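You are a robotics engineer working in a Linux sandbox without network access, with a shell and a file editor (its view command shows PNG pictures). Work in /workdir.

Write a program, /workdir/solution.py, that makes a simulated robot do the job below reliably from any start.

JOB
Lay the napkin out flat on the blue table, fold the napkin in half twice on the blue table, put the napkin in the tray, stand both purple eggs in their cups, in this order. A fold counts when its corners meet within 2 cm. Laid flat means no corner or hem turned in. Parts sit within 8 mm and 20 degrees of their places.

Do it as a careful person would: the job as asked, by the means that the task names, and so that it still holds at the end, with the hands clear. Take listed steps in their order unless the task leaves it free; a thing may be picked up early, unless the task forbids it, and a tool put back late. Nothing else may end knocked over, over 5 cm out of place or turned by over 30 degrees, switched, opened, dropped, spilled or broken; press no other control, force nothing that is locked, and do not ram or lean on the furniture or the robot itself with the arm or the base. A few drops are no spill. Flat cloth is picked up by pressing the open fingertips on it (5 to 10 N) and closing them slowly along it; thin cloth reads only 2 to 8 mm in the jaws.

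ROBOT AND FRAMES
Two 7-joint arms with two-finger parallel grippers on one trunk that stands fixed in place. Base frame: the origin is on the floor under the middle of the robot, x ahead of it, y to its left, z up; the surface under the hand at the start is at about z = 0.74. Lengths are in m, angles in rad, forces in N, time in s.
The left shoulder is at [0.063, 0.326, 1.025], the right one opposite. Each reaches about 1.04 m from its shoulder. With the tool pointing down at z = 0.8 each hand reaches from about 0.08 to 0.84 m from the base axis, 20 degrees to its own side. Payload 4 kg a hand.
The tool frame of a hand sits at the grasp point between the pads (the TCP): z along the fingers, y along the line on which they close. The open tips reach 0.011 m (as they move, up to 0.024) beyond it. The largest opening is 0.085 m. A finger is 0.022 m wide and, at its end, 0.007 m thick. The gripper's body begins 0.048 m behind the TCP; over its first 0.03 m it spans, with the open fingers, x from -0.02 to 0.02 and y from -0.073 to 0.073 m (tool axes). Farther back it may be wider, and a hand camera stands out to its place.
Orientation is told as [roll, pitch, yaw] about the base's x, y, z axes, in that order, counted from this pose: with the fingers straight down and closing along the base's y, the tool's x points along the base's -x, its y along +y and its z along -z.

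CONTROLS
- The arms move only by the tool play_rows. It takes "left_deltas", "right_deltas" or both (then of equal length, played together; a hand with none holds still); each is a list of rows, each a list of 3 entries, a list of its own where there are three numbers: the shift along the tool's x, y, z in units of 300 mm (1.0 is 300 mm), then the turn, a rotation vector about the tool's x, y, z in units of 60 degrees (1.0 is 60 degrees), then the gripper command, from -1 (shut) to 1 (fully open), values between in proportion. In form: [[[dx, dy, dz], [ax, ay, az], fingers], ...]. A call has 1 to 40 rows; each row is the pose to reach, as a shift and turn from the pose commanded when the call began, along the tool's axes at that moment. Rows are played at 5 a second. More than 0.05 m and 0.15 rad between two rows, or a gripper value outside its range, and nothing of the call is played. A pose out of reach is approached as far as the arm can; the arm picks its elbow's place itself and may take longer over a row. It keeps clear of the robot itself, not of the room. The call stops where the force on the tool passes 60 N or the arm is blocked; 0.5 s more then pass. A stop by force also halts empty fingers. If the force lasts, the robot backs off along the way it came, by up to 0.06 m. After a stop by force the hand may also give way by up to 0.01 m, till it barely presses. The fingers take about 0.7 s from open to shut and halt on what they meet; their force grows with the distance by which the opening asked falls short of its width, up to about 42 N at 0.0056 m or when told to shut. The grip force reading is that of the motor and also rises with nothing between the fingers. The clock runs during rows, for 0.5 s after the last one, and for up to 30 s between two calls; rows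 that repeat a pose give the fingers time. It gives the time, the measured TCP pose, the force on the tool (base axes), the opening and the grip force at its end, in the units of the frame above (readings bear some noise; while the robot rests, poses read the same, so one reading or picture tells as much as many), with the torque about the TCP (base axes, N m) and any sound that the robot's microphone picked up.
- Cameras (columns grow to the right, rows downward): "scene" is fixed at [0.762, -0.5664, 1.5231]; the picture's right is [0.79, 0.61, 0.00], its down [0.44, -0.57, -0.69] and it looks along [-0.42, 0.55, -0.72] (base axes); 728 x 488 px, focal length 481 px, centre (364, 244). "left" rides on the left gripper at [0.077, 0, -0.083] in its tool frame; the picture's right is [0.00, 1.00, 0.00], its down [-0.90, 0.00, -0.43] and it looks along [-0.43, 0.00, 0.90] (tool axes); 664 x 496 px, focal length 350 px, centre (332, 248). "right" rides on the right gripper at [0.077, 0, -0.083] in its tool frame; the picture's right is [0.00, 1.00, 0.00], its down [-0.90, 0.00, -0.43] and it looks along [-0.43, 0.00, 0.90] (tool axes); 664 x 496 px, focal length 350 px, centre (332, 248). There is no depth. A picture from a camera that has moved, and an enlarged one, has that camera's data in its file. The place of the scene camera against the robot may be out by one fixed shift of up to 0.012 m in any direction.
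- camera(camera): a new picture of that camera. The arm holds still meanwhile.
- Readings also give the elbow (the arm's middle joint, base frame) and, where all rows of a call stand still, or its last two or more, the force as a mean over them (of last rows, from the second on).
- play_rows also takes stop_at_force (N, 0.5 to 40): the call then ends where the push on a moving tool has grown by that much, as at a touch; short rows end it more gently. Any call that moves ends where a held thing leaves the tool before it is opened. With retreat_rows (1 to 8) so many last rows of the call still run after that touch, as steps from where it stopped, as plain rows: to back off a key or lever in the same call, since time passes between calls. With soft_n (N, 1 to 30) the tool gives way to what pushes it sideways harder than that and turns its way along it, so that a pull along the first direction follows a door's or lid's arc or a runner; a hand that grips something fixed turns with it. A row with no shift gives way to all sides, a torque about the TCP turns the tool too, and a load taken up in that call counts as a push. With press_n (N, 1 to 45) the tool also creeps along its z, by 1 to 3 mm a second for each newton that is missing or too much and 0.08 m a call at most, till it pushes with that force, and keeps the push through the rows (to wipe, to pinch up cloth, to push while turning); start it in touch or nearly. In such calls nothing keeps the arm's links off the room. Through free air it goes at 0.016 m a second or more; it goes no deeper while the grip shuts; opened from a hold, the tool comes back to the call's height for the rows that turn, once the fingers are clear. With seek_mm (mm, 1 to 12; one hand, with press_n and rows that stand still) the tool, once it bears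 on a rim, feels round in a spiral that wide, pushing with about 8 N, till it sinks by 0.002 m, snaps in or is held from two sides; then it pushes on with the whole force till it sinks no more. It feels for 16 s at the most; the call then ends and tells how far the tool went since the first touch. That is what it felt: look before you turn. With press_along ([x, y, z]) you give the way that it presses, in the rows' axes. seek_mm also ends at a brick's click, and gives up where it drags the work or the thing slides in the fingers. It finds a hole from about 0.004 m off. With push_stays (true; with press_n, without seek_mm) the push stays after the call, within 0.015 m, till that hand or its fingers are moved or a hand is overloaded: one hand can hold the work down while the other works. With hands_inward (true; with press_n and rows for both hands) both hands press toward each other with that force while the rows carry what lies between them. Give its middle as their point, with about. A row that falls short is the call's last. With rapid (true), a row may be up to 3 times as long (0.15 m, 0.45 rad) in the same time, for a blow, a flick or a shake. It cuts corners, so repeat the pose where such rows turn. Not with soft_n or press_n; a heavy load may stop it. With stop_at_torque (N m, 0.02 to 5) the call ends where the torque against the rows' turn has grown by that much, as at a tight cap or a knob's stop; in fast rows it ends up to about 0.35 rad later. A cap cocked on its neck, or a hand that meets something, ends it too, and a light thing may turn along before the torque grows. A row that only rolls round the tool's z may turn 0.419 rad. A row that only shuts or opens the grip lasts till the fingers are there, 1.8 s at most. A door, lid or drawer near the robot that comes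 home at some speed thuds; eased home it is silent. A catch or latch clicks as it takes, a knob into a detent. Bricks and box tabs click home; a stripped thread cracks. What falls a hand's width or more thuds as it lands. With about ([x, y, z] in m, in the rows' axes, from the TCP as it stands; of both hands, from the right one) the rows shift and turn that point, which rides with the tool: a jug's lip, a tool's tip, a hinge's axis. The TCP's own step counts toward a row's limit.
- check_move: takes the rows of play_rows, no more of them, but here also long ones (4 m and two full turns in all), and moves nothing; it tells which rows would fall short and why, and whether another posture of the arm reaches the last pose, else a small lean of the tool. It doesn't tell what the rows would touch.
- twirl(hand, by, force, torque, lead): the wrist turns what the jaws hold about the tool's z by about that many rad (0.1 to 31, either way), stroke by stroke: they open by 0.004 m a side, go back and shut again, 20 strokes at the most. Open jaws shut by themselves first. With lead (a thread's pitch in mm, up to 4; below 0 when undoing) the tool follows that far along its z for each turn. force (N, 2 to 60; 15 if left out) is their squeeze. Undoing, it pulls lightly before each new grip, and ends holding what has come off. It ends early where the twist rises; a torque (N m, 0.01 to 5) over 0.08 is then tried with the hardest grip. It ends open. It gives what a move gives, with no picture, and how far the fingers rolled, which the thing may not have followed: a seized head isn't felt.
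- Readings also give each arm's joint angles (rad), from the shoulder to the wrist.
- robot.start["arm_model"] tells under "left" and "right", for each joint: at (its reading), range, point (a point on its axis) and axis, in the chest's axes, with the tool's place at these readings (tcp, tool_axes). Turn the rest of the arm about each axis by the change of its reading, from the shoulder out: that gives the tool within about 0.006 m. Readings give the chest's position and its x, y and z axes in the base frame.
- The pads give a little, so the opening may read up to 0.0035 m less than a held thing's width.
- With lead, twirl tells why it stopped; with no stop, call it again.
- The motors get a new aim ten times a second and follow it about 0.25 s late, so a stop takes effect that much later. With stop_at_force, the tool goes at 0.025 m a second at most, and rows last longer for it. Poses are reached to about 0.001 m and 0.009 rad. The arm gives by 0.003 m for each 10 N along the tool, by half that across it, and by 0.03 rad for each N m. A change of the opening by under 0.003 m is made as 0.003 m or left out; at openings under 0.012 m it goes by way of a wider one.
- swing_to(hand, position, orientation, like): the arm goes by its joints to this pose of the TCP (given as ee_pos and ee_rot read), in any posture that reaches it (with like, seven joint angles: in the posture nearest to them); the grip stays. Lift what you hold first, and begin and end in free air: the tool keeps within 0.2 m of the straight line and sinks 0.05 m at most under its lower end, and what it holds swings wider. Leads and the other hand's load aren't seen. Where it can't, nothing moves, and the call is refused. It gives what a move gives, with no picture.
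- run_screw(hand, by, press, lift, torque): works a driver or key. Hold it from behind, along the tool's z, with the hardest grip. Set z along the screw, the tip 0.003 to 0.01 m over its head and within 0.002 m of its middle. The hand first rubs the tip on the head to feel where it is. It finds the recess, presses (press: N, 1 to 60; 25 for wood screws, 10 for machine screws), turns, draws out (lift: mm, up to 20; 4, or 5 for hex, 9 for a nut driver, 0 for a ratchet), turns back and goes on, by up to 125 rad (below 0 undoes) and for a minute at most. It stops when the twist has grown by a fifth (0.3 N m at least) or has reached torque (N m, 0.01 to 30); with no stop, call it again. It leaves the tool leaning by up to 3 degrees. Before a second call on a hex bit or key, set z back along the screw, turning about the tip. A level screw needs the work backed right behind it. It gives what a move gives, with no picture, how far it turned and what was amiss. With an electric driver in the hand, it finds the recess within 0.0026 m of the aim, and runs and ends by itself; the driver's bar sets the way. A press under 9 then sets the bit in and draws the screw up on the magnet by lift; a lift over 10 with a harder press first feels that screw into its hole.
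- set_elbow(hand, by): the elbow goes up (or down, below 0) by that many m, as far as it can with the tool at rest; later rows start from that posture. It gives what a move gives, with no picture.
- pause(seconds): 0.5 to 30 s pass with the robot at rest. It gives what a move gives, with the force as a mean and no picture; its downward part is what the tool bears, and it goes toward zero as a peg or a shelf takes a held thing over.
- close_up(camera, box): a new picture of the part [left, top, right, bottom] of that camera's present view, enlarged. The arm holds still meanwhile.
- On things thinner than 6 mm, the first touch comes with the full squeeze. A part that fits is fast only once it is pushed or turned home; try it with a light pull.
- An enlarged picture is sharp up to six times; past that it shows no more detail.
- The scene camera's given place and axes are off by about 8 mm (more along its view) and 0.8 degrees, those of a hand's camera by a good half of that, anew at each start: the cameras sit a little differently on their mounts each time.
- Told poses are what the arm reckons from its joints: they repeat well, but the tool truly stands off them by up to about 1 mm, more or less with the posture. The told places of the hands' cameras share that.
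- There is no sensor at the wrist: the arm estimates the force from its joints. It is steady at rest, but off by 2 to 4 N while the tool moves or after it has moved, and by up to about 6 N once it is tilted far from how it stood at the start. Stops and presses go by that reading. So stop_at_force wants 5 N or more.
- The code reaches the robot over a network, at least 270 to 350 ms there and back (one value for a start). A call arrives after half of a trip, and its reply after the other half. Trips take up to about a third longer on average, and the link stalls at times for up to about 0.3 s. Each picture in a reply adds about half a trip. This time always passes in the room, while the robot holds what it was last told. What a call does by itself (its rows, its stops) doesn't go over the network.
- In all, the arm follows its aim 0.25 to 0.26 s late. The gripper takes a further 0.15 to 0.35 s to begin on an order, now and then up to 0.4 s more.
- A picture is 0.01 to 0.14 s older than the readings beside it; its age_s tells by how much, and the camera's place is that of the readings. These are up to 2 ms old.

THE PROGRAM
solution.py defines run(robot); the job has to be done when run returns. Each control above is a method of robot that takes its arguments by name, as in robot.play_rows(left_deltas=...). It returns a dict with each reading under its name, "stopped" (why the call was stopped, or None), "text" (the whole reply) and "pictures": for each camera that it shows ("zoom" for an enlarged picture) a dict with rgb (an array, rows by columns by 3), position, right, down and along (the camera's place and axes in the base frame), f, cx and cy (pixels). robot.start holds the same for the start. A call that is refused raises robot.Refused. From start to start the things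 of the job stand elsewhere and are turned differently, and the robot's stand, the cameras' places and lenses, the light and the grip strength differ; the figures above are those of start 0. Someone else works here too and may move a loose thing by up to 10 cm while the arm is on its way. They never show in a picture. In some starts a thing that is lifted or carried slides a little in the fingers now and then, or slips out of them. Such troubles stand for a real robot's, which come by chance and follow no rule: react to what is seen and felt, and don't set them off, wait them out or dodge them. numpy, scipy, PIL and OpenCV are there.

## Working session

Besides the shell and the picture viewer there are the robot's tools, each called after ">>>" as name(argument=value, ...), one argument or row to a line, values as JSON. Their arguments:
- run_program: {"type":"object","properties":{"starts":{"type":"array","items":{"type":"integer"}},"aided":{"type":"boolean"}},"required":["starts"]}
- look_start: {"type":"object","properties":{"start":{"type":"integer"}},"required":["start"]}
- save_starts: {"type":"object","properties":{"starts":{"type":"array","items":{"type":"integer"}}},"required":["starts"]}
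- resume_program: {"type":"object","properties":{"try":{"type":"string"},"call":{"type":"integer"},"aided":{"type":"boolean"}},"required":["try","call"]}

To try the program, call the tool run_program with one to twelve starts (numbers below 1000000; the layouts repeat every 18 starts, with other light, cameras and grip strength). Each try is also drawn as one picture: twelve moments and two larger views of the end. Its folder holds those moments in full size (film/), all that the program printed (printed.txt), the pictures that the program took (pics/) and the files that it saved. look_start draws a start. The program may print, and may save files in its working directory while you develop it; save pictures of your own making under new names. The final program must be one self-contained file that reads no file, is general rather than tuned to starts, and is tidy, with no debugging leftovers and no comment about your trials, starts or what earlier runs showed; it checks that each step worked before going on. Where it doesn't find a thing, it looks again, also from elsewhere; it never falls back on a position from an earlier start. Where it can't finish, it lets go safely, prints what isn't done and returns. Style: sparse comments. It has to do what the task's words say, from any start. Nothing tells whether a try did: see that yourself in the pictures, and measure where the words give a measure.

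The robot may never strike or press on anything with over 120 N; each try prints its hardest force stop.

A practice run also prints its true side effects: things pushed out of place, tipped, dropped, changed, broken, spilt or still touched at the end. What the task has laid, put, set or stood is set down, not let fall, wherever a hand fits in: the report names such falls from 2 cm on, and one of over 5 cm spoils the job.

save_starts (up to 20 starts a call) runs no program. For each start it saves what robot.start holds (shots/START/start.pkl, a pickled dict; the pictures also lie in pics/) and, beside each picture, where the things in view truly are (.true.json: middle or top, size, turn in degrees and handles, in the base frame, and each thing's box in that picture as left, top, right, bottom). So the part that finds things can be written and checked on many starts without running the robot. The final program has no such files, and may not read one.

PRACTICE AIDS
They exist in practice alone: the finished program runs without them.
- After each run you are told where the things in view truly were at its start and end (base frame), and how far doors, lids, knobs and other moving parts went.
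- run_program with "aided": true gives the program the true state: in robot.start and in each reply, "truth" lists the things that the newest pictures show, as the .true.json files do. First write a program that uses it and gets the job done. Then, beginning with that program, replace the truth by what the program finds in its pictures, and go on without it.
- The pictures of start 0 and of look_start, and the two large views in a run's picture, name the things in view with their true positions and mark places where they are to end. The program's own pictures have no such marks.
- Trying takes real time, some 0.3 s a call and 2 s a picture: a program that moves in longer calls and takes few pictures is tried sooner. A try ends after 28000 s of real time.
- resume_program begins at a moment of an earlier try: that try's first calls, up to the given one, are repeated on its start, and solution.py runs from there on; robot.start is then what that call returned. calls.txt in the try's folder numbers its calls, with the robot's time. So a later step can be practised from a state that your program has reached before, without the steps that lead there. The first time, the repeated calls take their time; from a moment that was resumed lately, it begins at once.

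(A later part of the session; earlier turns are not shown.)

```bash
cd /workdir/dev; cat ids.py dbg.py m2.py lg.sh dv.py e10.py
```

```text
IDS = {0.4801: 0, 0.4424: 1, 0.5073: 2, 0.5342: 3, 0.4969: 4, 0.4972: 5, 0.4214: 6, 0.4389: 7, 0.5307: 8, 0.4503: 9, 0.4653: 10, 0.4111: 11, 0.504: 12, 0.476: 13, 0.4333: 14, 0.5033: 15, 0.448: 16, 0.5254: 17}
MOUNTS = {16: [[-0.0023, 0.0028, -0.0056, 0.0017, -0.0, 0.0003], [-0.0009, 0.0122, -0.0006, -0.0002, -0.0009, -0.004], [0.5248, -0.2465], [0.5248, -0.3147]], 9: [[-0.0007, 0.003, 0.0081, -0.0008, 0.0048, -0.004], [-0.0009, -0.0013, -0.0076, -0.0028, -0.0, -0.0014], [0.5249, -0.0452], [0.5249, -0.1135]], 0: [[0.0038, -0.0003, 0.0028, -0.0017, 0.0019, 0.0004], [-0.0003, 0.0029, -0.009, -0.0004, 0.0037, 0.0078], [0.5746, -0.1451], [0.5746, -0.2134]], 11: [[0.0016, -0.0036, -0.0002, 0.0047, -0.0037, -0.0013], [0.0038, -0.0001, 0.0028, 0.0041, 0.0007, -0.0036], [0.6248, -0.1462], [0.6249, -0.2147]], 13: [[-0.0058, 0.0041, -0.002, -0.0035, -0.0001, -0.0001], [0.0032, -0.0016, -0.0061, -0.0014, 0.0003, -0.0072], [0.6252, -0.1462], [0.6252, -0.2146]], 15: [[0.0022, -0.0004, -0.0047, -0.0009, 0.0003, -0.0035], [-0.0161, -0.0005, -0.0023, -0.0023, 0.0041, -0.0075], [0.6749, -0.0458], [0.675, -0.1142]], 2: [[0.0054, 0.0027, -0.002, -0.0006, 0.0026, 0.0038], [0.0011, -0.0021, -0.0001, -0.0007, -0.0031, -0.0034], [0.5265, -0.1956], [0.5265, -0.2641]], 4: [[0.0025, 0.0023, 0.0035, 0.003, -0.0002, 0.0001], [0.0072, -0.0058, 0.0028, 0.0019, 0.0027, 0.0034], [0.6245, -0.1962], [0.6245, -0.2644]], 8: [[0.0035, -0.003, -0.0046, 0.0045, -0.0009, -0.0011], [0.0023, 0.0078, 0.0024, -0.0026, -0.0023, -0.0036], [0.6254, -0.2445], [0.6254, -0.3127]], 1: [[-0.0026, -0.0017, 0.0079, -0.0088, -0.0014, 0.0078], [-0.005, 0.005, 0.0052, 0.0026, 0.0044, -0.0078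], [0.5751, -0.1964], [0.5752, -0.2647]], 10: [[0.0078, 0.0029, 0.0004, -0.0006, -0.0044, -0.002], [0.0047, 0.0024, 0.0152, 0.0025, 0.0012, 0.0071], [0.5254, -0.0954], [0.5254, -0.1637]], 3: [[-0.0014, 0.0004, 0.0118, 0.0018, -0.0024, 0.0007], [0.0005, -0.0048, -0.0104, -0.0029, 0.0043, -0.003], [0.6751, -0.0965], [0.6752, -0.1649]], 5: [[-0.0027, -0.0028, -0.0056, 0.0023, 0.0015, -0.0047], [0.0053, 0.0048, 0.0077, 0.0027, -0.0003, 0.0049], [0.5747, -0.0963], [0.5748, -0.1648]], 6: [[0.0047, 0.0007, -0.0006, -0.0018, 0.0006, 0.0137], [-0.0032, -0.0061, 0.0031, 0.0039, 0.0062, 0.0111], [0.6252, -0.1948], [0.6252, -0.2632]], 7: [[-0.0015, -0.0011, -0.0036, -0.0008, -0.0009, -0.0026], [-0.0035, -0.0002, 0.0087, -0.0002, 0.0028, 0.0051], [0.625, -0.1962], [0.625, -0.2645]]}
TRAYS = [(.452,-.18),(.452,-.23),(.402,-.23),(.552,-.13),(.502,-.23),(.452,-.13),(.502,-.23),(.502,-.23),(.502,-.28),(.402,-.08),(.402,-.13),(.502,-.18),(.402,-.18),(.502,-.18),(.402,-.23),(.552,-.08),(.402,-.28),(.552,-.23)]


def quick(J, sid, swing=True):
    A = J.arms
    if sid not in MOUNTS:
        return J.survey()
    m = MOUNTS[sid]
    A.mount, J.cups = {"left": np.array(m[0]), "right": np.array(m[1])}, np.array(m[2:])
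    J.tray, J.tray_way, J.edge = np.array(TRAYS[sid]), np.array([1.0, 0]), TRAYS[sid][0] - 0.195
    J.site = np.array([max(J.edge + 0.04, 0.31) + SIDE / 2, J.tray[1] + 0.37])
    if swing:
        A.swing("right", pose([0.45, -0.28, 1.02], PI, OPEN))
        A.swing("left", pose([0.45, 0.26, 1.02], PI, OPEN))


VAR, SID = {}, [0]


def report(tag, A, cloth, k=None):
    T = nap(A.seen)
    c = np.array(T["own_corners"]) if T else np.zeros((4, 3))
    out = []
    for q in (cloth.points() if cloth else []):
        j = int(np.argmin(np.linalg.norm(c[:, :2] - q.p, axis=1)))
        if (q.match > 0.55 or dist(c[j, :2], q.p) < 0.008) and (k is None or dist(k.p, q.p) < 0.03):
            d = np.round((q.p - c[j, :2]) * 1000).astype(int)
            out.append(f"c{j}k{q.kind}:{q.match:.2f}({d[0]},{d[1]})")
    if tag == "close":
        return log("  close", *out)
    log(tag, A.reply["time"], T and T["lies_open"], "top", T and T["top_z"], [round(dist(c[i], c[i - 1]) * 1000) for i in range(4)], "z", np.round((c[:, 2] - TABLE) * 1000).astype(int),
        cloth and f"area {cloth.area / SIDE ** 2:.3f} {'' if cloth.whole else 'CUT'}", *out)


def run(robot):
    import traceback, pickle
    SID[0] = IDS[min(IDS, key=lambda k: abs(k - robot.start.get("left_ee_pos", [0])[0]))]
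    try:
        main(robot)
    except Exception:
        log("CRASH", traceback.format_exc())
    pickle.dump(DUMP, open("dump.pkl", "wb"))


def gaps(tag, A):
    T = nap(A.seen)
    if T:
        c = np.array(T["own_corners"])
        log(tag, A.reply["time"], "open", T["lies_open"], "top", T["top_z"], "z", np.round((c[:, 2] - TABLE) * 1000).astype(int),
            "d01,12,23,30,02,13", [round(dist(c[i], c[j]) * 1000) for i, j in ((0, 1), (1, 2), (2, 3), (3, 0), (0, 2), (1, 3))], np.round((c[2] - c[1])[:2] * 1000).astype(int), np.round((c[3] - c[0])[:2] * 1000).astype(int))


REF = []


def corners(tag, A, shoot=False, cam="left"):
    if shoot:
        TAG[0] = tag
        A.shot(cam)
    T = nap(A.seen)
    if T:
        c = np.array(T["own_corners"])
        q = np.stack([(c[:, :2] - REF[0]) @ REF[1], (c[:, :2] - REF[0]) @ REF[2], c[:, 2] - TABLE], 1)
        log("  @" + tag, str(np.round(q * 1000).astype(int).tolist()).replace(" ", ""), round(1000 * max(dist(p, q) for p in c for q in c)),
            round(1000 * max(dist(p[:2], q[:2]) for p in c for q in c)), [A.width(h) for h in HANDS if A.width(h) < 0.02])


def main(robot):
    J = Job(robot); A = J.arms
    VAR.update(glance=SID[0] % 2, inset=(0.017, 0.028)[SID[0] // 2 % 2])
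    log(VAR)
    quick(J, SID[0])
    J.fold_once(J.flatten())
    TAG[0] = "fold1"
    cloth = J.overview()
    gaps("FOLD1", A)
    if 0.45 < cloth.area / SIDE ** 2 < 0.6:
        J.fold_twice(cloth)
        TAG[0] = "fold2"
        J.overview()
        gaps("FOLD2", A)
#!/bin/bash
# compact log view: lg.sh "grep pattern" runs...
p=$1; shift
for r in "$@"; do echo "== $r"; grep -E "$p" $r/log.txt | sed -E 's/ top [0-9.]+//; s/area //; s/overview/ov/; s/^  +/ /' | cut -c1-${W:-150}; done
import pickle, json, glob, os, sys
from PIL import Image
_d=os.path.dirname(os.path.abspath(__file__))
exec(open(_d+'/core.py').read()); exec(open(_d+'/vis.py').read())
def pics(run):
    D=pickle.load(open(f'{run}/dump.pkl','rb')); fs=sorted(glob.glob(f'{run}/pics/*_zoom.png'))
    if len(fs)!=len(D): fs=fs[-len(D):]
    for d,f in zip(D,fs):
        p={k:(np.array(v) if isinstance(v,list) else v) for k,v in json.load(open(f[:-3]+'json')).items()}
        p['open']=d['open']; d['file']=f; d['pic']=corrected(p,d['mount']); d['nap']=nap({'truth':d['truth'] or []})
        d['name']=os.path.basename(run.rstrip('/')).replace('start','s')+f" t{d['time']:.0f}"
        yield d
def rgb(d):
    d['pic']['rgb']=np.array(Image.open(d['file']).convert('RGB')); return d['pic']
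def tile(d,span,px,centre=None,marks=True):
    pic=rgb(d); T=d['nap']
    c=np.array(centre if centre is not None else T['centre'][:2] if T else onto(pic,[332,248],TABLE))
    pl=Plan(pic,c-span/2,c+span/2+span/px,0.741,span/px); im=np.ascontiguousarray(pl.rgb[:px,:px][::-1,::-1].clip(0,255).astype('u1'))
    if T and marks:
        for j,q in enumerate(T['own_corners']):
            rc=(np.array(q[:2])-pl.lo)/pl.res; P=(int(px-1-rc[1]),int(px-1-rc[0]))
            cv2.circle(im,P,2,(255,0,0),-1); cv2.putText(im,f"{j}",(P[0]+3,P[1]),0,0.4,(255,0,0),1)
    cv2.putText(im,d['name']+(f" {T['lies_open']}" if T else '')+' '+d['tag'],(2,11),0,0.4,(255,255,255),1)
    return im
def sheet(tiles,cols,out='/workdir/w/m.png'):
    tiles=list(tiles)
    while len(tiles)%cols: tiles.append(tiles[0]*0)
    Image.fromarray(np.vstack([np.hstack(tiles[i:i+cols]) for i in range(0,len(tiles),cols)])).save(out)
def high(d): return d['pic']['position'][2]>1.2 and d['time']>73
if __name__=='__main__':
    cols,span,px=int(sys.argv[1]),float(sys.argv[2]),int(sys.argv[3]); cond=sys.argv[4]
    sheet([tile(d,span,px) for r in sys.argv[5:] for d in pics(r) if eval(cond,globals(),dict(d=d,t=d['time'],tag=d['tag']))][:60],cols)
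def main(robot):
    A = Arms(robot)
    S = {"left": 1, "right": -1}
    A.shot("left"); T = nap(A.seen); c = np.array(T["own_corners"])[:, :2]
    home = dict(A.at)
    a, b = (c[0] + c[3]) / 2, (c[1] + c[2]) / 2
    u = unit(b - a); n = perp(u); n *= np.sign(n @ (np.array(T["centre"][:2]) - (a + b) / 2))
    def truth(tag, cam="left"):
        A.shot(cam); T = nap(A.seen); c = np.array(T["own_corners"])
        q = np.stack([(c[:, :2] - b) @ u, (c[:, :2] - b) @ n, c[:, 2] - TABLE], 1)
        log(tag, np.round(q * 1000).astype(int).tolist(), "spread", round(1000 * max(dist(p, q) for p in c for q in c)), [A.width(h) for h in HANDS])
        return T, c[:, :2]
    truth("start")
    lean = {"left": 0.1, "right": 0.3}
    W = 0.043
    side = {"left": 0.016, "right": 0.156}
    def at(h, p, z, w, tilt=0.0):
        return pose(v3(p + n * (side[h] + S[h] * 0.008 * min(1, lean[h] / 0.15)), z + 0.011 * math.sin(lean[h])), fit_yaw(h, p, angle(n), 0, 2 * PI), w, -S[h] * n * lean[h] - u * tilt)
    G = {h: at(h, a + u * 0.017, TABLE + 0.001, W) for h in HANDS}
    A.go({h: G[h].back(0.09) for h in G}, ({h: G[h].back(0.005) for h in G}, 0.03))
    now = dict(A.at)
    A.play([now] * 5 + [{h: now[h].but(width=W * f).moved(v3(u) * W / 2 * (1 - f)) for h in G} for f in (0.87, 0.74, 0.61, 0.48, 0.35, 0, 0, 0)], press_n=7)
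    truth("pinched")
    p0, p1 = a + u * 0.038, b - u * 0.038
    A.go(*[({h: at(h, p0 + (p1 - p0) * t, TABLE + z, 0) for h in HANDS}, 0.02) for t, z in ((0.08, 0.04), (0.25, 0.09), (0.5, 0.11), (0.75, 0.085), (0.9, 0.045))])
    T, c = truth("near")
    p1 = (c[1] + c[2]) / 2 - u * 0.040
    A.go(({h: at(h, p1, TABLE + 0.010, 0) for h in HANDS}, 0.015))
    truth("carried")
    A.play([{h: A.at[h].but(width=OPEN) for h in HANDS}] * 3)
    truth("opened"); A.shot("right")
    G = {h: at(h, p1 - u * 0.020, TABLE + 0.004, 0, 0.06) for h in HANDS}
    A.go(({h: A.at[h].moved(0.035 * UP) for h in HANDS}, 0.02), ({h: G[h].moved(0.04 * UP) for h in HANDS}, 0.02, 5), (G, 0.015))
    now = dict(A.at)
    A.play([now] * 4 + [{h: now[h].but(width=OPEN * f).moved(v3(u) * 0.042 * f) for h in HANDS} for f in list(np.linspace(0.15, 1, 12)) + [1, 1]], press_n=6)
    truth("swept"); A.shot("right")
    A.go(({h: A.at[h].back(0.08) for h in HANDS}, 0.02), home)
    T, c = truth("end")
    tray = np.array([0.452, -0.18])
    h = "right"
    cen = np.array(T["centre"][:2]); W = 0.05
    P = cen - u * (0.088 - 0.018)
    G = pose(v3(P, TABLE + 0.001), fit_yaw(h, P, angle(n), 0, 2 * PI), W)
    A.go({"left": home["left"].moved([0, 0.2, 0]), h: G.back(0.12)}); A.go(({h: G.back(0.005)}, 0.03))
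    now = A.at[h]
    A.play([{h: now}] * 5 + [{h: now.but(width=W * f).moved(v3(u) * W / 2 * (1 - f))} for f in (0.87, 0.74, 0.61, 0.48, 0.35, 0, 0, 0)], press_n=7)
    truth("pinch4", "right")
    g = A.at[h]; turn = wrap(-PI / 2 - angle(-u))
    A.go(({h: g.but(tip=v3((tray[0], tray[1] + 0.22), 0.765), yaw=g.yaw + turn)}, 0.012, 12))
    truth("turned", "scene")
    g = A.at[h]
    A.go(({h: g.but(tip=v3((tray[0], tray[1] + 0.17), 0.80))}, 0.015), ({h: g.but(tip=v3((tray[0], tray[1] + 0.05), 0.80))}, 0.015))
    truth("over", "scene")
    A.go(({h: g.but(tip=v3((tray[0], tray[1] - 0.02), 0.765))}, 0.015), ({h: g.but(tip=v3((tray[0], tray[1] - 0.05), 0.753))}, 0.015))
    A.play([{h: A.at[h].but(width=0.06)}] * 3)
    A.go({h: A.at[h].but(tip=v3(tray, 0.95))})
    truth("tray", "right")
```

>>> run_program(
  starts=[0,1,2,3,4,5,6,7,8,9,10,15],
  aided=true,
)

```text
start 0: the program ran to its end; ended at 214 s after 67 calls; force stops 0; side effects: none; picture: runs/037_start0/film.png
truly, at the start (base frame, m): napkin middle [0.569, 0.157, 0.756], its own corners [[0.532, 0.149, 0.741], [0.465, 0.186, 0.754], [0.565, 0.277, 0.741], [0.7, 0.075, 0.741]], 31% lying open; blue table top [0.597, 0.298, 0.74], turned 90.0 degrees; breakfast tray top [0.452, -0.18, 0.745], turned -90.0 degrees; purple egg middle [0.382, -0.395, 0.775], turned 90.0 degrees; purple egg middle [0.45, -0.395, 0.775], turned 90.0 degrees; tray middle [0.452, -0.18, 0.75], turned -90.0 degrees; double egg cup middle [0.575, -0.18, 0.76], turned 90.0 degrees; drying stand middle [0.416, -0.395, 0.747], turned 180.0 degrees; green iced cake middle [0.417, 0.5, 0.752], turned -175.0 degrees
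truly, at the end (base frame, m): napkin middle [0.422, 0.211, 0.744], its own corners [[0.404, 0.319, 0.753], [0.393, 0.323, 0.742], [0.405, 0.332, 0.741], [0.389, 0.326, 0.755]], 26% lying open; blue table top [0.597, 0.298, 0.74], turned 90.0 degrees; breakfast tray top [0.452, -0.18, 0.745], turned -90.0 degrees; purple egg middle [0.382, -0.395, 0.775], turned 90.0 degrees; purple egg middle [0.45, -0.395, 0.775], turned 90.0 degrees; tray middle [0.452, -0.18, 0.75], turned -90.0 degrees; double egg cup middle [0.575, -0.18, 0.76], turned 90.0 degrees; drying stand middle [0.416, -0.395, 0.747], turned 180.0 degrees
truly, parts that move: pink cake box right side turns from 90 (shut) to 0 (open) degrees: 0 at the start, 0 to 0 on the way, 0 at the end; pink cake box right back ear turns from 90 (shut) to 0 (open) degrees: 0 at the start, 0 to 0 on the way, 0 at the end; pink cake box right lid wing turns from 90 (shut) to 0 (open) degrees: 0 at the start, 0 to 0 on the way, 0 at the end; pink cake box right front ear turns from 90 (shut) to 0 (open) degrees: -0 at the start, -0 to -0 on the way, -0 at the end; pink cake box back wall turns from 90 (shut) to 0 (open) degrees: -0 at the start, -0 to -0 on the way, -0 at the end; pink cake box lid turns from 90 (shut) to 0 (open) degrees: -0 at the start, -0 to -0 on the way, -0 at the end; pink cake box front wall turns from 90 (shut) to 0 (open) degrees: -0 at the start, -0 to -0 on the way, -0 at the end; pink cake box wall top turns from 90 (shut) to 0 (open) degrees: -0 at the start, -0 to -0 on the way, -0 at the end

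start 1: the program ran to its end; ended at 177 s after 55 calls; force stops 0; side effects: none; picture: runs/037_start1/film.png
truly, at the start (base frame, m): napkin middle [0.592, 0.152, 0.757], its own corners [[0.576, 0.114, 0.741], [0.488, 0.175, 0.751], [0.522, 0.257, 0.741], [0.732, 0.102, 0.741]], 31% lying open; blue table top [0.597, 0.248, 0.74], turned 90.0 degrees; breakfast tray top [0.452, -0.23, 0.745], turned -90.0 degrees; purple egg middle [0.346, -0.41, 0.761], turned 173.0 degrees; purple egg middle [0.666, -0.392, 0.761], turned 59.0 degrees; tray middle [0.452, -0.23, 0.75], turned -90.0 degrees; double egg cup middle [0.575, -0.23, 0.76], turned 90.0 degrees; drying stand middle [0.487, -0.415, 0.747], turned -180.0 degrees
truly, at the end (base frame, m): napkin middle [0.421, 0.16, 0.743], its own corners [[0.399, 0.266, 0.756], [0.395, 0.272, 0.741], [0.399, 0.281, 0.743], [0.397, 0.277, 0.752]], 27% lying open; blue table top [0.597, 0.248, 0.74], turned 90.0 degrees; breakfast tray top [0.452, -0.23, 0.745], turned -90.0 degrees; purple egg middle [0.346, -0.41, 0.761], turned 173.0 degrees; purple egg middle [0.666, -0.392, 0.761], turned 59.0 degrees; tray middle [0.452, -0.23, 0.75], turned -90.0 degrees; double egg cup middle [0.575, -0.23, 0.76], turned 90.0 degrees; drying stand middle [0.487, -0.415, 0.747], turned -180.0 degrees
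truly, parts that move: pink cake box right side turns from 90 (shut) to 0 (open) degrees: 0 at the start, 0 to 0 on the way, 0 at the end; pink cake box right back ear turns from 90 (shut) to 0 (open) degrees: 0 at the start, 0 to 0 on the way, 0 at the end; pink cake box right front ear turns from 90 (shut) to 0 (open) degrees: -0 at the start, -0 to -0 on the way, -0 at the end; pink cake box right lid wing turns from 90 (shut) to 0 (open) degrees: 0 at the start, 0 to 0 on the way, 0 at the end; pink cake box back wall turns from 90 (shut) to 0 (open) degrees: -0 at the start, -0 to -0 on the way, -0 at the end; pink cake box lid turns from 90 (shut) to 0 (open) degrees: -0 at the start, -0 to -0 on the way, -0 at the end; pink cake box front wall turns from 90 (shut) to 0 (open) degrees: -0 at the start, -0 to -0 on the way, -0 at the end; pink cake box lid flap turns from 90 (shut) to 0 (open) degrees: 0 at the start, 0 to 0 on the way, 0 at the end

start 2: the program ran to its end; ended at 174 s after 55 calls; force stops 0; side effects: none; picture: runs/037_start2/film.png
truly, at the start (base frame, m): napkin middle [0.42, 0.152, 0.759], its own corners [[0.364, 0.134, 0.741], [0.317, 0.146, 0.758], [0.375, 0.243, 0.741], [0.597, 0.137, 0.741]], 29% lying open; blue table top [0.547, 0.248, 0.74], turned 90.0 degrees; breakfast tray top [0.402, -0.23, 0.745], turned -90.0 degrees; purple egg middle [0.417, -0.407, 0.775], turned 88.0 degrees; purple egg middle [0.484, -0.41, 0.775], turned 88.0 degrees; double egg cup middle [0.525, -0.23, 0.76], turned 90.0 degrees; tray middle [0.402, -0.23, 0.75], turned -90.0 degrees; drying stand middle [0.451, -0.408, 0.747], turned 178.0 degrees; green iced cake middle [0.367, 0.45, 0.752], turned -175.0 degrees
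truly, at the end (base frame, m): napkin middle [0.427, 0.159, 0.743], its own corners [[0.395, 0.265, 0.751], [0.401, 0.275, 0.741], [0.4, 0.278, 0.745], [0.39, 0.269, 0.743]], 27% lying open; blue table top [0.547, 0.248, 0.74], turned 90.0 degrees; breakfast tray top [0.402, -0.23, 0.745], turned -90.0 degrees; purple egg middle [0.417, -0.407, 0.775], turned 88.0 degrees; purple egg middle [0.484, -0.41, 0.775], turned 88.0 degrees; tray middle [0.402, -0.23, 0.75], turned -90.0 degrees; double egg cup middle [0.525, -0.23, 0.76], turned 90.0 degrees; drying stand middle [0.451, -0.408, 0.747], turned 178.0 degrees
truly, parts that move: pink cake box right back ear turns from 90 (shut) to 0 (open) degrees: 0 at the start, 0 to 0 on the way, 0 at the end; pink cake box right side turns from 90 (shut) to 0 (open) degrees: 0 at the start, 0 to 0 on the way, 0 at the end; pink cake box right front ear turns from 90 (shut) to 0 (open) degrees: -0 at the start, -0 to -0 on the way, -0 at the end; pink cake box right lid wing turns from 90 (shut) to 0 (open) degrees: 0 at the start, 0 to 0 on the way, 0 at the end; pink cake box back wall turns from 90 (shut) to 0 (open) degrees: -0 at the start, -0 to -0 on the way, -0 at the end; pink cake box front wall turns from 90 (shut) to 0 (open) degrees: -0 at the start, -0 to -0 on the way, -0 at the end; pink cake box wall top turns from 90 (shut) to 0 (open) degrees: -0 at the start, -0 to -0 on the way, -0 at the end; pink cake box lid flap turns from 90 (shut) to 0 (open) degrees: 0 at the start, 0 to 0 on the way, 0 at the end

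start 3: the program ran to its end; ended at 330 s after 104 calls; force stops 0; side effects: none; picture: runs/037_start3/film.png
truly, at the start (base frame, m): napkin middle [0.646, 0.212, 0.756], its own corners [[0.609, 0.199, 0.741], [0.552, 0.261, 0.751], [0.631, 0.321, 0.741], [0.769, 0.108, 0.742]], 32% lying open; blue table top [0.697, 0.348, 0.74], turned 90.0 degrees; breakfast tray top [0.552, -0.13, 0.745], turned -90.0 degrees; purple egg middle [0.442, -0.31, 0.761], turned -150.0 degrees; purple egg middle [0.77, -0.296, 0.761], turned 133.0 degrees; tray middle [0.552, -0.13, 0.75], turned -90.0 degrees; green iced cake middle [0.517, 0.55, 0.752], turned -175.0 degrees; drying stand middle [0.587, -0.315, 0.747], turned -180.0 degrees; double egg cup middle [0.675, -0.13, 0.76], turned 90.0 degrees; pink cake box right side middle [0.55, 0.642, 0.741], turned to 0.0 degrees (shut 90.0, open 0.0); pink cake box right front ear middle [0.46, 0.642, 0.741], turned to -0.0 degrees (shut 90.0, open 0.0); pink cake box right back ear middle [0.638, 0.642, 0.741], turned to 0.0 degrees (shut 90.0, open 0.0); pink cake box right lid wing middle [0.724, 0.652, 0.741], turned to 0.0 degrees (shut 90.0, open 0.0)
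truly, at the end (base frame, m): napkin middle [0.565, 0.216, 0.742], its own corners [[0.415, 0.407, 0.743], [0.421, 0.088, 0.741], [0.717, 0.02, 0.741], [0.745, 0.365, 0.742]], 94% lying open; blue table top [0.697, 0.348, 0.74], turned 90.0 degrees; breakfast tray top [0.552, -0.13, 0.745], turned -90.0 degrees; purple egg middle [0.442, -0.31, 0.761], turned -150.0 degrees; purple egg middle [0.77, -0.296, 0.761], turned 133.0 degrees; green iced cake middle [0.517, 0.55, 0.752], turned -175.0 degrees; pink cake box right front ear middle [0.46, 0.642, 0.741], turned to -0.0 degrees (shut 90.0, open 0.0); tray middle [0.552, -0.13, 0.75], turned -90.0 degrees; pink cake box right side middle [0.55, 0.642, 0.741], turned to 0.0 degrees (shut 90.0, open 0.0); double egg cup middle [0.675, -0.13, 0.76], turned 90.0 degrees; pink cake box right back ear middle [0.638, 0.642, 0.741], turned to 0.0 degrees (shut 90.0, open 0.0); pink cake box inner wall middle [0.413, 0.75, 0.741], turned to 0.0 degrees (shut 90.0, open 0.0); pink cake box wall top middle [0.437, 0.75, 0.741], turned to -0.0 degrees (shut 90.0, open 0.0); pink cake box front wall middle [0.462, 0.75, 0.741], turned to -0.0 degrees (shut 90.0, open 0.0); pink cake box middle [0.55, 0.75, 0.741], turned -90.0 degrees; pink cake box right lid wing middle [0.724, 0.652, 0.741], turned to 0.0 degrees (shut 90.0, open 0.0)
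truly, parts that move: pink cake box right side turns from 90 (shut) to 0 (open) degrees: 0 at the start, 0 to 0 on the way, 0 at the end; pink cake box right front ear turns from 90 (shut) to 0 (open) degrees: -0 at the start, -0 to -0 on the way, -0 at the end; pink cake box right back ear turns from 90 (shut) to 0 (open) degrees: 0 at the start, 0 to 0 on the way, 0 at the end; pink cake box right lid wing turns from 90 (shut) to 0 (open) degrees: 0 at the start, 0 to 0 on the way, 0 at the end; pink cake box back wall turns from 90 (shut) to 0 (open) degrees: -0 at the start, -0 to -0 on the way, -0 at the end; pink cake box front wall turns from 90 (shut) to 0 (open) degrees: -0 at the start, -0 to -0 on the way, -0 at the end; pink cake box wall top turns from 90 (shut) to 0 (open) degrees: -0 at the start, -0 to -0 on the way, -0 at the end; pink cake box lid turns from 90 (shut) to 0 (open) degrees: -0 at the start, -0 to -0 on the way, -0 at the end

start 4: the program ran to its end; ended at 324 s after 102 calls; force stops 0; side effects: none; picture: runs/037_start4/film.png
truly, at the start (base frame, m): napkin middle [0.582, 0.204, 0.757], its own corners [[0.572, 0.151, 0.74], [0.495, 0.159, 0.745], [0.527, 0.286, 0.742], [0.756, 0.202, 0.743]], 34% lying open; blue table top [0.647, 0.248, 0.74], turned 90.0 degrees; breakfast tray top [0.502, -0.23, 0.745], turned -90.0 degrees; purple egg middle [0.715, -0.438, 0.761], turned 69.0 degrees; purple egg middle [0.542, -0.405, 0.775], turned 88.0 degrees; green iced cake middle [0.467, 0.45, 0.752], turned -175.0 degrees; drying stand middle [0.508, -0.404, 0.747], turned 178.0 degrees; pink cake box right side middle [0.5, 0.542, 0.741], turned to 0.0 degrees (shut 90.0, open 0.0)
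truly, at the end (base frame, m): napkin middle [0.53, 0.131, 0.742], its own corners [[0.356, -0.047, 0.747], [0.359, 0.297, 0.75], [0.686, 0.303, 0.752], [0.689, -0.028, 0.741]], 95% lying open; blue table top [0.647, 0.248, 0.74], turned 90.0 degrees; breakfast tray top [0.502, -0.23, 0.745], turned -90.0 degrees; purple egg middle [0.715, -0.438, 0.761], turned 69.0 degrees; purple egg middle [0.542, -0.405, 0.775], turned 88.0 degrees; double egg cup middle [0.625, -0.23, 0.76], turned 90.0 degrees; pink cake box right lid wing middle [0.674, 0.552, 0.741], turned to 0.0 degrees (shut 90.0, open 0.0); green iced cake middle [0.467, 0.45, 0.752], turned -175.0 degrees; pink cake box right back ear middle [0.588, 0.542, 0.741], turned to 0.0 degrees (shut 90.0, open 0.0); tray middle [0.502, -0.23, 0.75], turned -90.0 degrees; pink cake box right side middle [0.5, 0.542, 0.741], turned to 0.0 degrees (shut 90.0, open 0.0); pink cake box lid middle [0.672, 0.65, 0.741], turned to -0.0 degrees (shut 90.0, open 0.0); pink cake box lid flap middle [0.75, 0.65, 0.741], turned to 0.0 degrees (shut 90.0, open 0.0); pink cake box back wall middle [0.589, 0.65, 0.741], turned to -0.0 degrees (shut 90.0, open 0.0); pink cake box right front ear middle [0.41, 0.542, 0.741], turned to -0.0 degrees (shut 90.0, open 0.0); leaflet middle [0.891, 0.65, 0.873], turned -90.0 degrees
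truly, parts that move: pink cake box right side turns from 90 (shut) to 0 (open) degrees: 0 at the start, 0 to 0 on the way, 0 at the end; pink cake box right front ear turns from 90 (shut) to 0 (open) degrees: -0 at the start, -0 to -0 on the way, -0 at the end; pink cake box right back ear turns from 90 (shut) to 0 (open) degrees: 0 at the start, 0 to 0 on the way, 0 at the end; pink cake box right lid wing turns from 90 (shut) to 0 (open) degrees: 0 at the start, 0 to 0 on the way, 0 at the end; pink cake box back wall turns from 90 (shut) to 0 (open) degrees: -0 at the start, -0 to -0 on the way, -0 at the end; pink cake box front wall turns from 90 (shut) to 0 (open) degrees: -0 at the start, -0 to -0 on the way, -0 at the end; pink cake box wall top turns from 90 (shut) to 0 (open) degrees: -0 at the start, -0 to -0 on the way, -0 at the end; pink cake box lid turns from 90 (shut) to 0 (open) degrees: -0 at the start, -0 to -0 on the way, -0 at the end

start 5: the program ran to its end; ended at 171 s after 55 calls; force stops 0; side effects: none; picture: runs/037_start5/film.png
truly, at the start (base frame, m): napkin middle [0.564, 0.33, 0.757], its own corners [[0.537, 0.293, 0.741], [0.465, 0.333, 0.766], [0.503, 0.449, 0.741], [0.707, 0.273, 0.741]], 32% lying open; blue table top [0.597, 0.348, 0.74], turned 90.0 degrees; breakfast tray top [0.452, -0.13, 0.745], turned -90.0 degrees; purple egg middle [0.4, -0.347, 0.761], turned -173.0 degrees; purple egg middle [0.607, -0.322, 0.775], turned 83.0 degrees; tray middle [0.452, -0.13, 0.75], turned -90.0 degrees; double egg cup middle [0.575, -0.13, 0.76], turned 90.0 degrees; drying stand middle [0.573, -0.318, 0.747], turned 173.0 degrees; green iced cake middle [0.417, 0.55, 0.752], turned -175.0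 degrees
truly, at the end (base frame, m): napkin middle [0.425, 0.266, 0.742], its own corners [[0.402, 0.379, 0.752], [0.402, 0.38, 0.741], [0.394, 0.382, 0.741], [0.394, 0.381, 0.742]], 27% lying open; blue table top [0.597, 0.348, 0.74], turned 90.0 degrees; breakfast tray top [0.452, -0.13, 0.745], turned -90.0 degrees; purple egg middle [0.4, -0.347, 0.761], turned -173.0 degrees; purple egg middle [0.607, -0.322, 0.775], turned 83.0 degrees; tray middle [0.452, -0.13, 0.75], turned -90.0 degrees; double egg cup middle [0.575, -0.13, 0.76], turned 90.0 degrees; drying stand middle [0.573, -0.318, 0.747], turned 173.0 degrees
truly, parts that move: pink cake box right side turns from 90 (shut) to 0 (open) degrees: 0 at the start, 0 to 0 on the way, 0 at the end; pink cake box right back ear turns from 90 (shut) to 0 (open) degrees: 0 at the start, 0 to 0 on the way, 0 at the end; pink cake box right front ear turns from 90 (shut) to 0 (open) degrees: -0 at the start, -0 to -0 on the way, -0 at the end; pink cake box right lid wing turns from 90 (shut) to 0 (open) degrees: 0 at the start, 0 to 0 on the way, 0 at the end; pink cake box back wall turns from 90 (shut) to 0 (open) degrees: -0 at the start, -0 to -0 on the way, -0 at the end; pink cake box lid turns from 90 (shut) to 0 (open) degrees: -0 at the start, -0 to -0 on the way, -0 at the end; pink cake box front wall turns from 90 (shut) to 0 (open) degrees: -0 at the start, -0 to -0 on the way, -0 at the end; pink cake box wall top turns from 90 (shut) to 0 (open) degrees: -0 at the start, -0 to -0 on the way, -0 at the end

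start 6: the program ran to its end; ended at 226 s after 69 calls; force stops 0; side effects: none; picture: runs/037_start6/film.png
truly, at the start (base frame, m): napkin middle [0.6, 0.177, 0.758], its own corners [[0.583, 0.143, 0.74], [0.505, 0.174, 0.763], [0.535, 0.305, 0.741], [0.743, 0.147, 0.741]], 31% lying open; blue table top [0.647, 0.248, 0.74], turned 90.0 degrees; breakfast tray top [0.502, -0.23, 0.745], turned -90.0 degrees; purple egg middle [0.56, -0.408, 0.775], turned 86.0 degrees; purple egg middle [0.426, -0.396, 0.761], turned 177.0 degrees; tray middle [0.502, -0.23, 0.75], turned -90.0 degrees; double egg cup middle [0.625, -0.23, 0.76], turned 90.0 degrees; drying stand middle [0.594, -0.41, 0.747], turned 176.0 degrees; green iced cake middle [0.467, 0.45, 0.752], turned -175.0 degrees
truly, at the end (base frame, m): napkin middle [0.472, 0.164, 0.743], its own corners [[0.442, 0.273, 0.751], [0.443, 0.277, 0.741], [0.44, 0.283, 0.741], [0.432, 0.275, 0.753]], 27% lying open; blue table top [0.647, 0.248, 0.74], turned 90.0 degrees; breakfast tray top [0.502, -0.23, 0.745], turned -90.0 degrees; purple egg middle [0.56, -0.408, 0.775], turned 86.0 degrees; purple egg middle [0.426, -0.396, 0.761], turned 177.0 degrees; tray middle [0.502, -0.23, 0.75], turned -90.0 degrees; double egg cup middle [0.625, -0.23, 0.76], turned 90.0 degrees; drying stand middle [0.594, -0.41, 0.747], turned 176.0 degrees
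truly, parts that move: pink cake box right front ear turns from 90 (shut) to 0 (open) degrees: -0 at the start, -0 to -0 on the way, -0 at the end; pink cake box right side turns from 90 (shut) to 0 (open) degrees: 0 at the start, 0 to 0 on the way, 0 at the end; pink cake box right back ear turns from 90 (shut) to 0 (open) degrees: 0 at the start, 0 to 0 on the way, 0 at the end; pink cake box right lid wing turns from 90 (shut) to 0 (open) degrees: 0 at the start, 0 to 0 on the way, 0 at the end; pink cake box back wall turns from 90 (shut) to 0 (open) degrees: -0 at the start, -0 to -0 on the way, -0 at the end; pink cake box front wall turns from 90 (shut) to 0 (open) degrees: -0 at the start, -0 to -0 on the way, -0 at the end; pink cake box wall top turns from 90 (shut) to 0 (open) degrees: -0 at the start, -0 to -0 on the way, -0 at the end; pink cake box lid turns from 90 (shut) to 0 (open) degrees: -0 at the start, -0 to -0 on the way, -0 at the end

start 7: the program ran to its end; ended at 220 s after 70 calls; force stops 0; side effects: none; picture: runs/037_start7/film.png
truly, at the start (base frame, m): napkin middle [0.612, 0.094, 0.756], its own corners [[0.587, 0.067, 0.741], [0.505, 0.114, 0.745], [0.572, 0.199, 0.743], [0.76, 0.044, 0.741]], 32% lying open; blue table top [0.647, 0.248, 0.74], turned 90.0 degrees; breakfast tray top [0.502, -0.23, 0.745], turned -90.0 degrees; purple egg middle [0.47, -0.421, 0.761], turned -141.0 degrees; purple egg middle [0.656, -0.428, 0.775], turned 85.0 degrees; tray middle [0.502, -0.23, 0.75], turned -90.0 degrees; double egg cup middle [0.625, -0.23, 0.76], turned 90.0 degrees; drying stand middle [0.622, -0.425, 0.747], turned 175.0 degrees
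truly, at the end (base frame, m): napkin middle [0.463, 0.169, 0.743], its own corners [[0.431, 0.283, 0.752], [0.432, 0.28, 0.741], [0.432, 0.283, 0.742], [0.422, 0.284, 0.742]], 26% lying open; blue table top [0.647, 0.248, 0.74], turned 90.0 degrees; breakfast tray top [0.502, -0.23, 0.745], turned -90.0 degrees; purple egg middle [0.47, -0.421, 0.761], turned -141.0 degrees; purple egg middle [0.656, -0.428, 0.775], turned 85.0 degrees; tray middle [0.502, -0.23, 0.75], turned -90.0 degrees; double egg cup middle [0.625, -0.23, 0.76], turned 90.0 degrees; drying stand middle [0.622, -0.425, 0.747], turned 175.0 degrees
truly, parts that move: pink cake box right front ear turns from 90 (shut) to 0 (open) degrees: -0 at the start, -0 to -0 on the way, -0 at the end; pink cake box right side turns from 90 (shut) to 0 (open) degrees: 0 at the start, 0 to 0 on the way, 0 at the end; pink cake box right back ear turns from 90 (shut) to 0 (open) degrees: 0 at the start, 0 to 0 on the way, 0 at the end; pink cake box right lid wing turns from 90 (shut) to 0 (open) degrees: 0 at the start, 0 to 0 on the way, 0 at the end; pink cake box lid turns from 90 (shut) to 0 (open) degrees: -0 at the start, -0 to -0 on the way, -0 at the end; pink cake box back wall turns from 90 (shut) to 0 (open) degrees: -0 at the start, -0 to -0 on the way, -0 at the end; pink cake box lid flap turns from 90 (shut) to 0 (open) degrees: 0 at the start, 0 to 0 on the way, 0 at the end; pink cake box inner wall turns from 90 (shut) to 0 (open) degrees: 0 at the start, 0 to 0 on the way, 0 at the end

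start 8: the program ran to its end; ended at 185 s after 58 calls; force stops 0; side effects: none; picture: runs/037_start8/film.png
truly, at the start (base frame, m): napkin middle [0.644, 0.104, 0.758], its own corners [[0.614, 0.079, 0.741], [0.556, 0.111, 0.785], [0.623, 0.203, 0.741], [0.796, 0.065, 0.741]], 34% lying open; blue table top [0.647, 0.198, 0.74], turned 90.0 degrees; breakfast tray top [0.502, -0.28, 0.745], turned -90.0 degrees; purple egg middle [0.443, -0.467, 0.775], turned 90.0 degrees; purple egg middle [0.778, -0.415, 0.761], turned 90.0 degrees; green iced cake middle [0.467, 0.4, 0.752], turned -175.0 degrees; drying stand middle [0.477, -0.467, 0.747], turned -180.0 degrees
truly, at the end (base frame, m): napkin middle [0.445, 0.135, 0.743], its own corners [[0.385, 0.244, 0.752], [0.421, 0.235, 0.741], [0.418, 0.244, 0.741], [0.39, 0.246, 0.751]], 27% lying open; blue table top [0.647, 0.198, 0.74], turned 90.0 degrees; breakfast tray top [0.502, -0.28, 0.745], turned -90.0 degrees; purple egg middle [0.443, -0.467, 0.775], turned 90.0 degrees; purple egg middle [0.778, -0.415, 0.761], turned 90.0 degrees; tray middle [0.502, -0.28, 0.75], turned -90.0 degrees; drying stand middle [0.477, -0.467, 0.747], turned -180.0 degrees; double egg cup middle [0.625, -0.28, 0.76], turned 90.0 degrees
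truly, parts that move: pink cake box right front ear turns from 90 (shut) to 0 (open) degrees: -0 at the start, -0 to -0 on the way, -0 at the end; pink cake box right side turns from 90 (shut) to 0 (open) degrees: 0 at the start, 0 to 0 on the way, 0 at the end; pink cake box right back ear turns from 90 (shut) to 0 (open) degrees: 0 at the start, 0 to 0 on the way, 0 at the end; pink cake box right lid wing turns from 90 (shut) to 0 (open) degrees: 0 at the start, 0 to 0 on the way, 0 at the end; pink cake box back wall turns from 90 (shut) to 0 (open) degrees: -0 at the start, -0 to -0 on the way, -0 at the end; pink cake box lid turns from 90 (shut) to 0 (open) degrees: -0 at the start, -0 to -0 on the way, -0 at the end; pink cake box lid flap turns from 90 (shut) to 0 (open) degrees: 0 at the start, 0 to 0 on the way, 0 at the end; pink cake box front wall turns from 90 (shut) to 0 (open) degrees: -0 at the start, -0 to -0 on the way, -0 at the end

start 9: the program ran to its end; ended at 310 s after 97 calls; force stops 0; side effects: none; picture: runs/037_start9/film.png
truly, at the start (base frame, m): napkin middle [0.484, 0.236, 0.755], its own corners [[0.448, 0.221, 0.741], [0.393, 0.289, 0.745], [0.506, 0.329, 0.741], [0.594, 0.114, 0.741]], 32% lying open; blue table top [0.547, 0.398, 0.74], turned 90.0 degrees; breakfast tray top [0.402, -0.08, 0.745], turned -90.0 degrees; purple egg middle [0.264, -0.277, 0.761], turned 26.0 degrees; purple egg middle [0.595, -0.292, 0.761], turned 42.0 degrees; double egg cup middle [0.525, -0.08, 0.76], turned 90.0 degrees; tray middle [0.402, -0.08, 0.75], turned -90.0 degrees; drying stand middle [0.437, -0.265, 0.747], turned -180.0 degrees; green iced cake middle [0.367, 0.6, 0.752], turned -175.0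 degrees
truly, at the end (base frame, m): napkin middle [0.428, 0.308, 0.743], its own corners [[0.407, 0.42, 0.753], [0.4, 0.426, 0.741], [0.398, 0.427, 0.745], [0.402, 0.421, 0.753]], 27% lying open; blue table top [0.547, 0.398, 0.74], turned 90.0 degrees; breakfast tray top [0.402, -0.08, 0.745], turned -90.0 degrees; purple egg middle [0.264, -0.277, 0.761], turned 26.0 degrees; purple egg middle [0.595, -0.292, 0.761], turned 42.0 degrees; tray middle [0.402, -0.08, 0.75], turned -90.0 degrees; double egg cup middle [0.525, -0.08, 0.76], turned 90.0 degrees; drying stand middle [0.437, -0.265, 0.747], turned -180.0 degrees
truly, parts that move: pink cake box right back ear turns from 90 (shut) to 0 (open) degrees: 0 at the start, 0 to 0 on the way, 0 at the end; pink cake box right side turns from 90 (shut) to 0 (open) degrees: 0 at the start, 0 to 0 on the way, 0 at the end; pink cake box right lid wing turns from 90 (shut) to 0 (open) degrees: 0 at the start, 0 to 0 on the way, 0 at the end; pink cake box right front ear turns from 90 (shut) to 0 (open) degrees: -0 at the start, -0 to -0 on the way, -0 at the end; pink cake box back wall turns from 90 (shut) to 0 (open) degrees: -0 at the start, -0 to -0 on the way, -0 at the end; pink cake box lid flap turns from 90 (shut) to 0 (open) degrees: 0 at the start, 0 to 0 on the way, 0 at the end; pink cake box lid turns from 90 (shut) to 0 (open) degrees: -0 at the start, -0 to -0 on the way, -0 at the end; pink cake box front wall turns from 90 (shut) to 0 (open) degrees: -0 at the start, -0 to -0 on the way, -0 at the end

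start 10: the program ran to its end; ended at 183 s after 55 calls; force stops 0; side effects: none; picture: runs/037_start10/film.png
truly, at the start (base frame, m): napkin middle [0.544, 0.262, 0.756], its own corners [[0.505, 0.252, 0.741], [0.444, 0.294, 0.748], [0.549, 0.364, 0.741], [0.69, 0.181, 0.743]], 33% lying open; blue table top [0.547, 0.348, 0.74], turned 90.0 degrees; breakfast tray top [0.402, -0.13, 0.745], turned -90.0 degrees; purple egg middle [0.353, -0.31, 0.775], turned 70.0 degrees; purple egg middle [0.65, -0.268, 0.761], turned 25.0 degrees; double egg cup middle [0.525, -0.13, 0.76], turned 90.0 degrees; tray middle [0.402, -0.13, 0.75], turned -90.0 degrees; drying stand middle [0.385, -0.322, 0.747], turned 160.0 degrees; green iced cake middle [0.367, 0.55, 0.752], turned -175.0 degrees
truly, at the end (base frame, m): napkin middle [0.426, 0.262, 0.743], its own corners [[0.403, 0.375, 0.755], [0.393, 0.372, 0.741], [0.393, 0.378, 0.744], [0.396, 0.38, 0.75]], 27% lying open; blue table top [0.547, 0.348, 0.74], turned 90.0 degrees; breakfast tray top [0.402, -0.13, 0.745], turned -90.0 degrees; purple egg middle [0.353, -0.31, 0.775], turned 70.0 degrees; purple egg middle [0.65, -0.268, 0.761], turned 25.0 degrees; tray middle [0.402, -0.13, 0.75], turned -90.0 degrees; double egg cup middle [0.525, -0.13, 0.76], turned 90.0 degrees; drying stand middle [0.385, -0.322, 0.747], turned 160.0 degrees
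truly, parts that move: pink cake box right back ear turns from 90 (shut) to 0 (open) degrees: 0 at the start, 0 to 0 on the way, 0 at the end; pink cake box right lid wing turns from 90 (shut) to 0 (open) degrees: 0 at the start, 0 to 0 on the way, 0 at the end; pink cake box right side turns from 90 (shut) to 0 (open) degrees: 0 at the start, 0 to 0 on the way, 0 at the end; pink cake box right front ear turns from 90 (shut) to 0 (open) degrees: -0 at the start, -0 to -0 on the way, -0 at the end; pink cake box lid turns from 90 (shut) to 0 (open) degrees: -0 at the start, -0 to -0 on the way, -0 at the end; pink cake box back wall turns from 90 (shut) to 0 (open) degrees: -0 at the start, -0 to -0 on the way, -0 at the end; pink cake box lid flap turns from 90 (shut) to 0 (open) degrees: 0 at the start, 0 to 0 on the way, 0 at the end

start 15: the program ran to its end; ended at 223 s after 67 calls; force stops 0; side effects: none; picture: runs/037_start15/film.png
truly, at the start (base frame, m): napkin middle [0.662, 0.328, 0.759], its own corners [[0.63, 0.313, 0.741], [0.563, 0.351, 0.741], [0.654, 0.423, 0.741], [0.798, 0.253, 0.741]], 28% lying open; blue table top [0.697, 0.398, 0.74], turned 90.0 degrees; breakfast tray top [0.552, -0.08, 0.745], turned -90.0 degrees; purple egg middle [0.423, -0.273, 0.761], turned 0.0 degrees; purple egg middle [0.777, -0.271, 0.761], turned 17.0 degrees; tray middle [0.552, -0.08, 0.75], turned -90.0 degrees; green iced cake middle [0.517, 0.6, 0.752], turned -175.0 degrees; double egg cup middle [0.675, -0.08, 0.76], turned 90.0 degrees; drying stand middle [0.587, -0.265, 0.747], turned -180.0 degrees; pink cake box right front ear middle [0.46, 0.692, 0.741], turned to -0.0 degrees (shut 90.0, open 0.0); pink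 cake box right side middle [0.55, 0.692, 0.741], turned to 0.0 degrees (shut 90.0, open 0.0)
truly, at the end (base frame, m): napkin middle [0.516, 0.31, 0.743], its own corners [[0.483, 0.42, 0.752], [0.486, 0.419, 0.741], [0.484, 0.425, 0.741], [0.483, 0.432, 0.749]], 27% lying open; blue table top [0.697, 0.398, 0.74], turned 90.0 degrees; breakfast tray top [0.552, -0.08, 0.745], turned -90.0 degrees; purple egg middle [0.423, -0.273, 0.761], turned 0.0 degrees; purple egg middle [0.777, -0.271, 0.761], turned 17.0 degrees; tray middle [0.552, -0.08, 0.75], turned -90.0 degrees; drying stand middle [0.587, -0.265, 0.747], turned -180.0 degrees; double egg cup middle [0.675, -0.08, 0.76], turned 90.0 degrees
truly, parts that move: pink cake box right front ear turns from 90 (shut) to 0 (open) degrees: -0 at the start, -0 to -0 on the way, -0 at the end; pink cake box right side turns from 90 (shut) to 0 (open) degrees: 0 at the start, 0 to 0 on the way, 0 at the end; pink cake box right back ear turns from 90 (shut) to 0 (open) degrees: 0 at the start, 0 to 0 on the way, 0 at the end; pink cake box right lid wing turns from 90 (shut) to 0 (open) degrees: 0 at the start, 0 to 0 on the way, 0 at the end; pink cake box back wall turns from 90 (shut) to 0 (open) degrees: -0 at the start, -0 to -0 on the way, -0 at the end; pink cake box lid turns from 90 (shut) to 0 (open) degrees: -0 at the start, -0 to -0 on the way, -0 at the end; pink cake box lid flap turns from 90 (shut) to 0 (open) degrees: 0 at the start, 0 to 0 on the way, 0 at the end; pink cake box wall top turns from 90 (shut) to 0 (open) degrees: -0 at the start, -0 to -0 on the way, -0 at the end
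```

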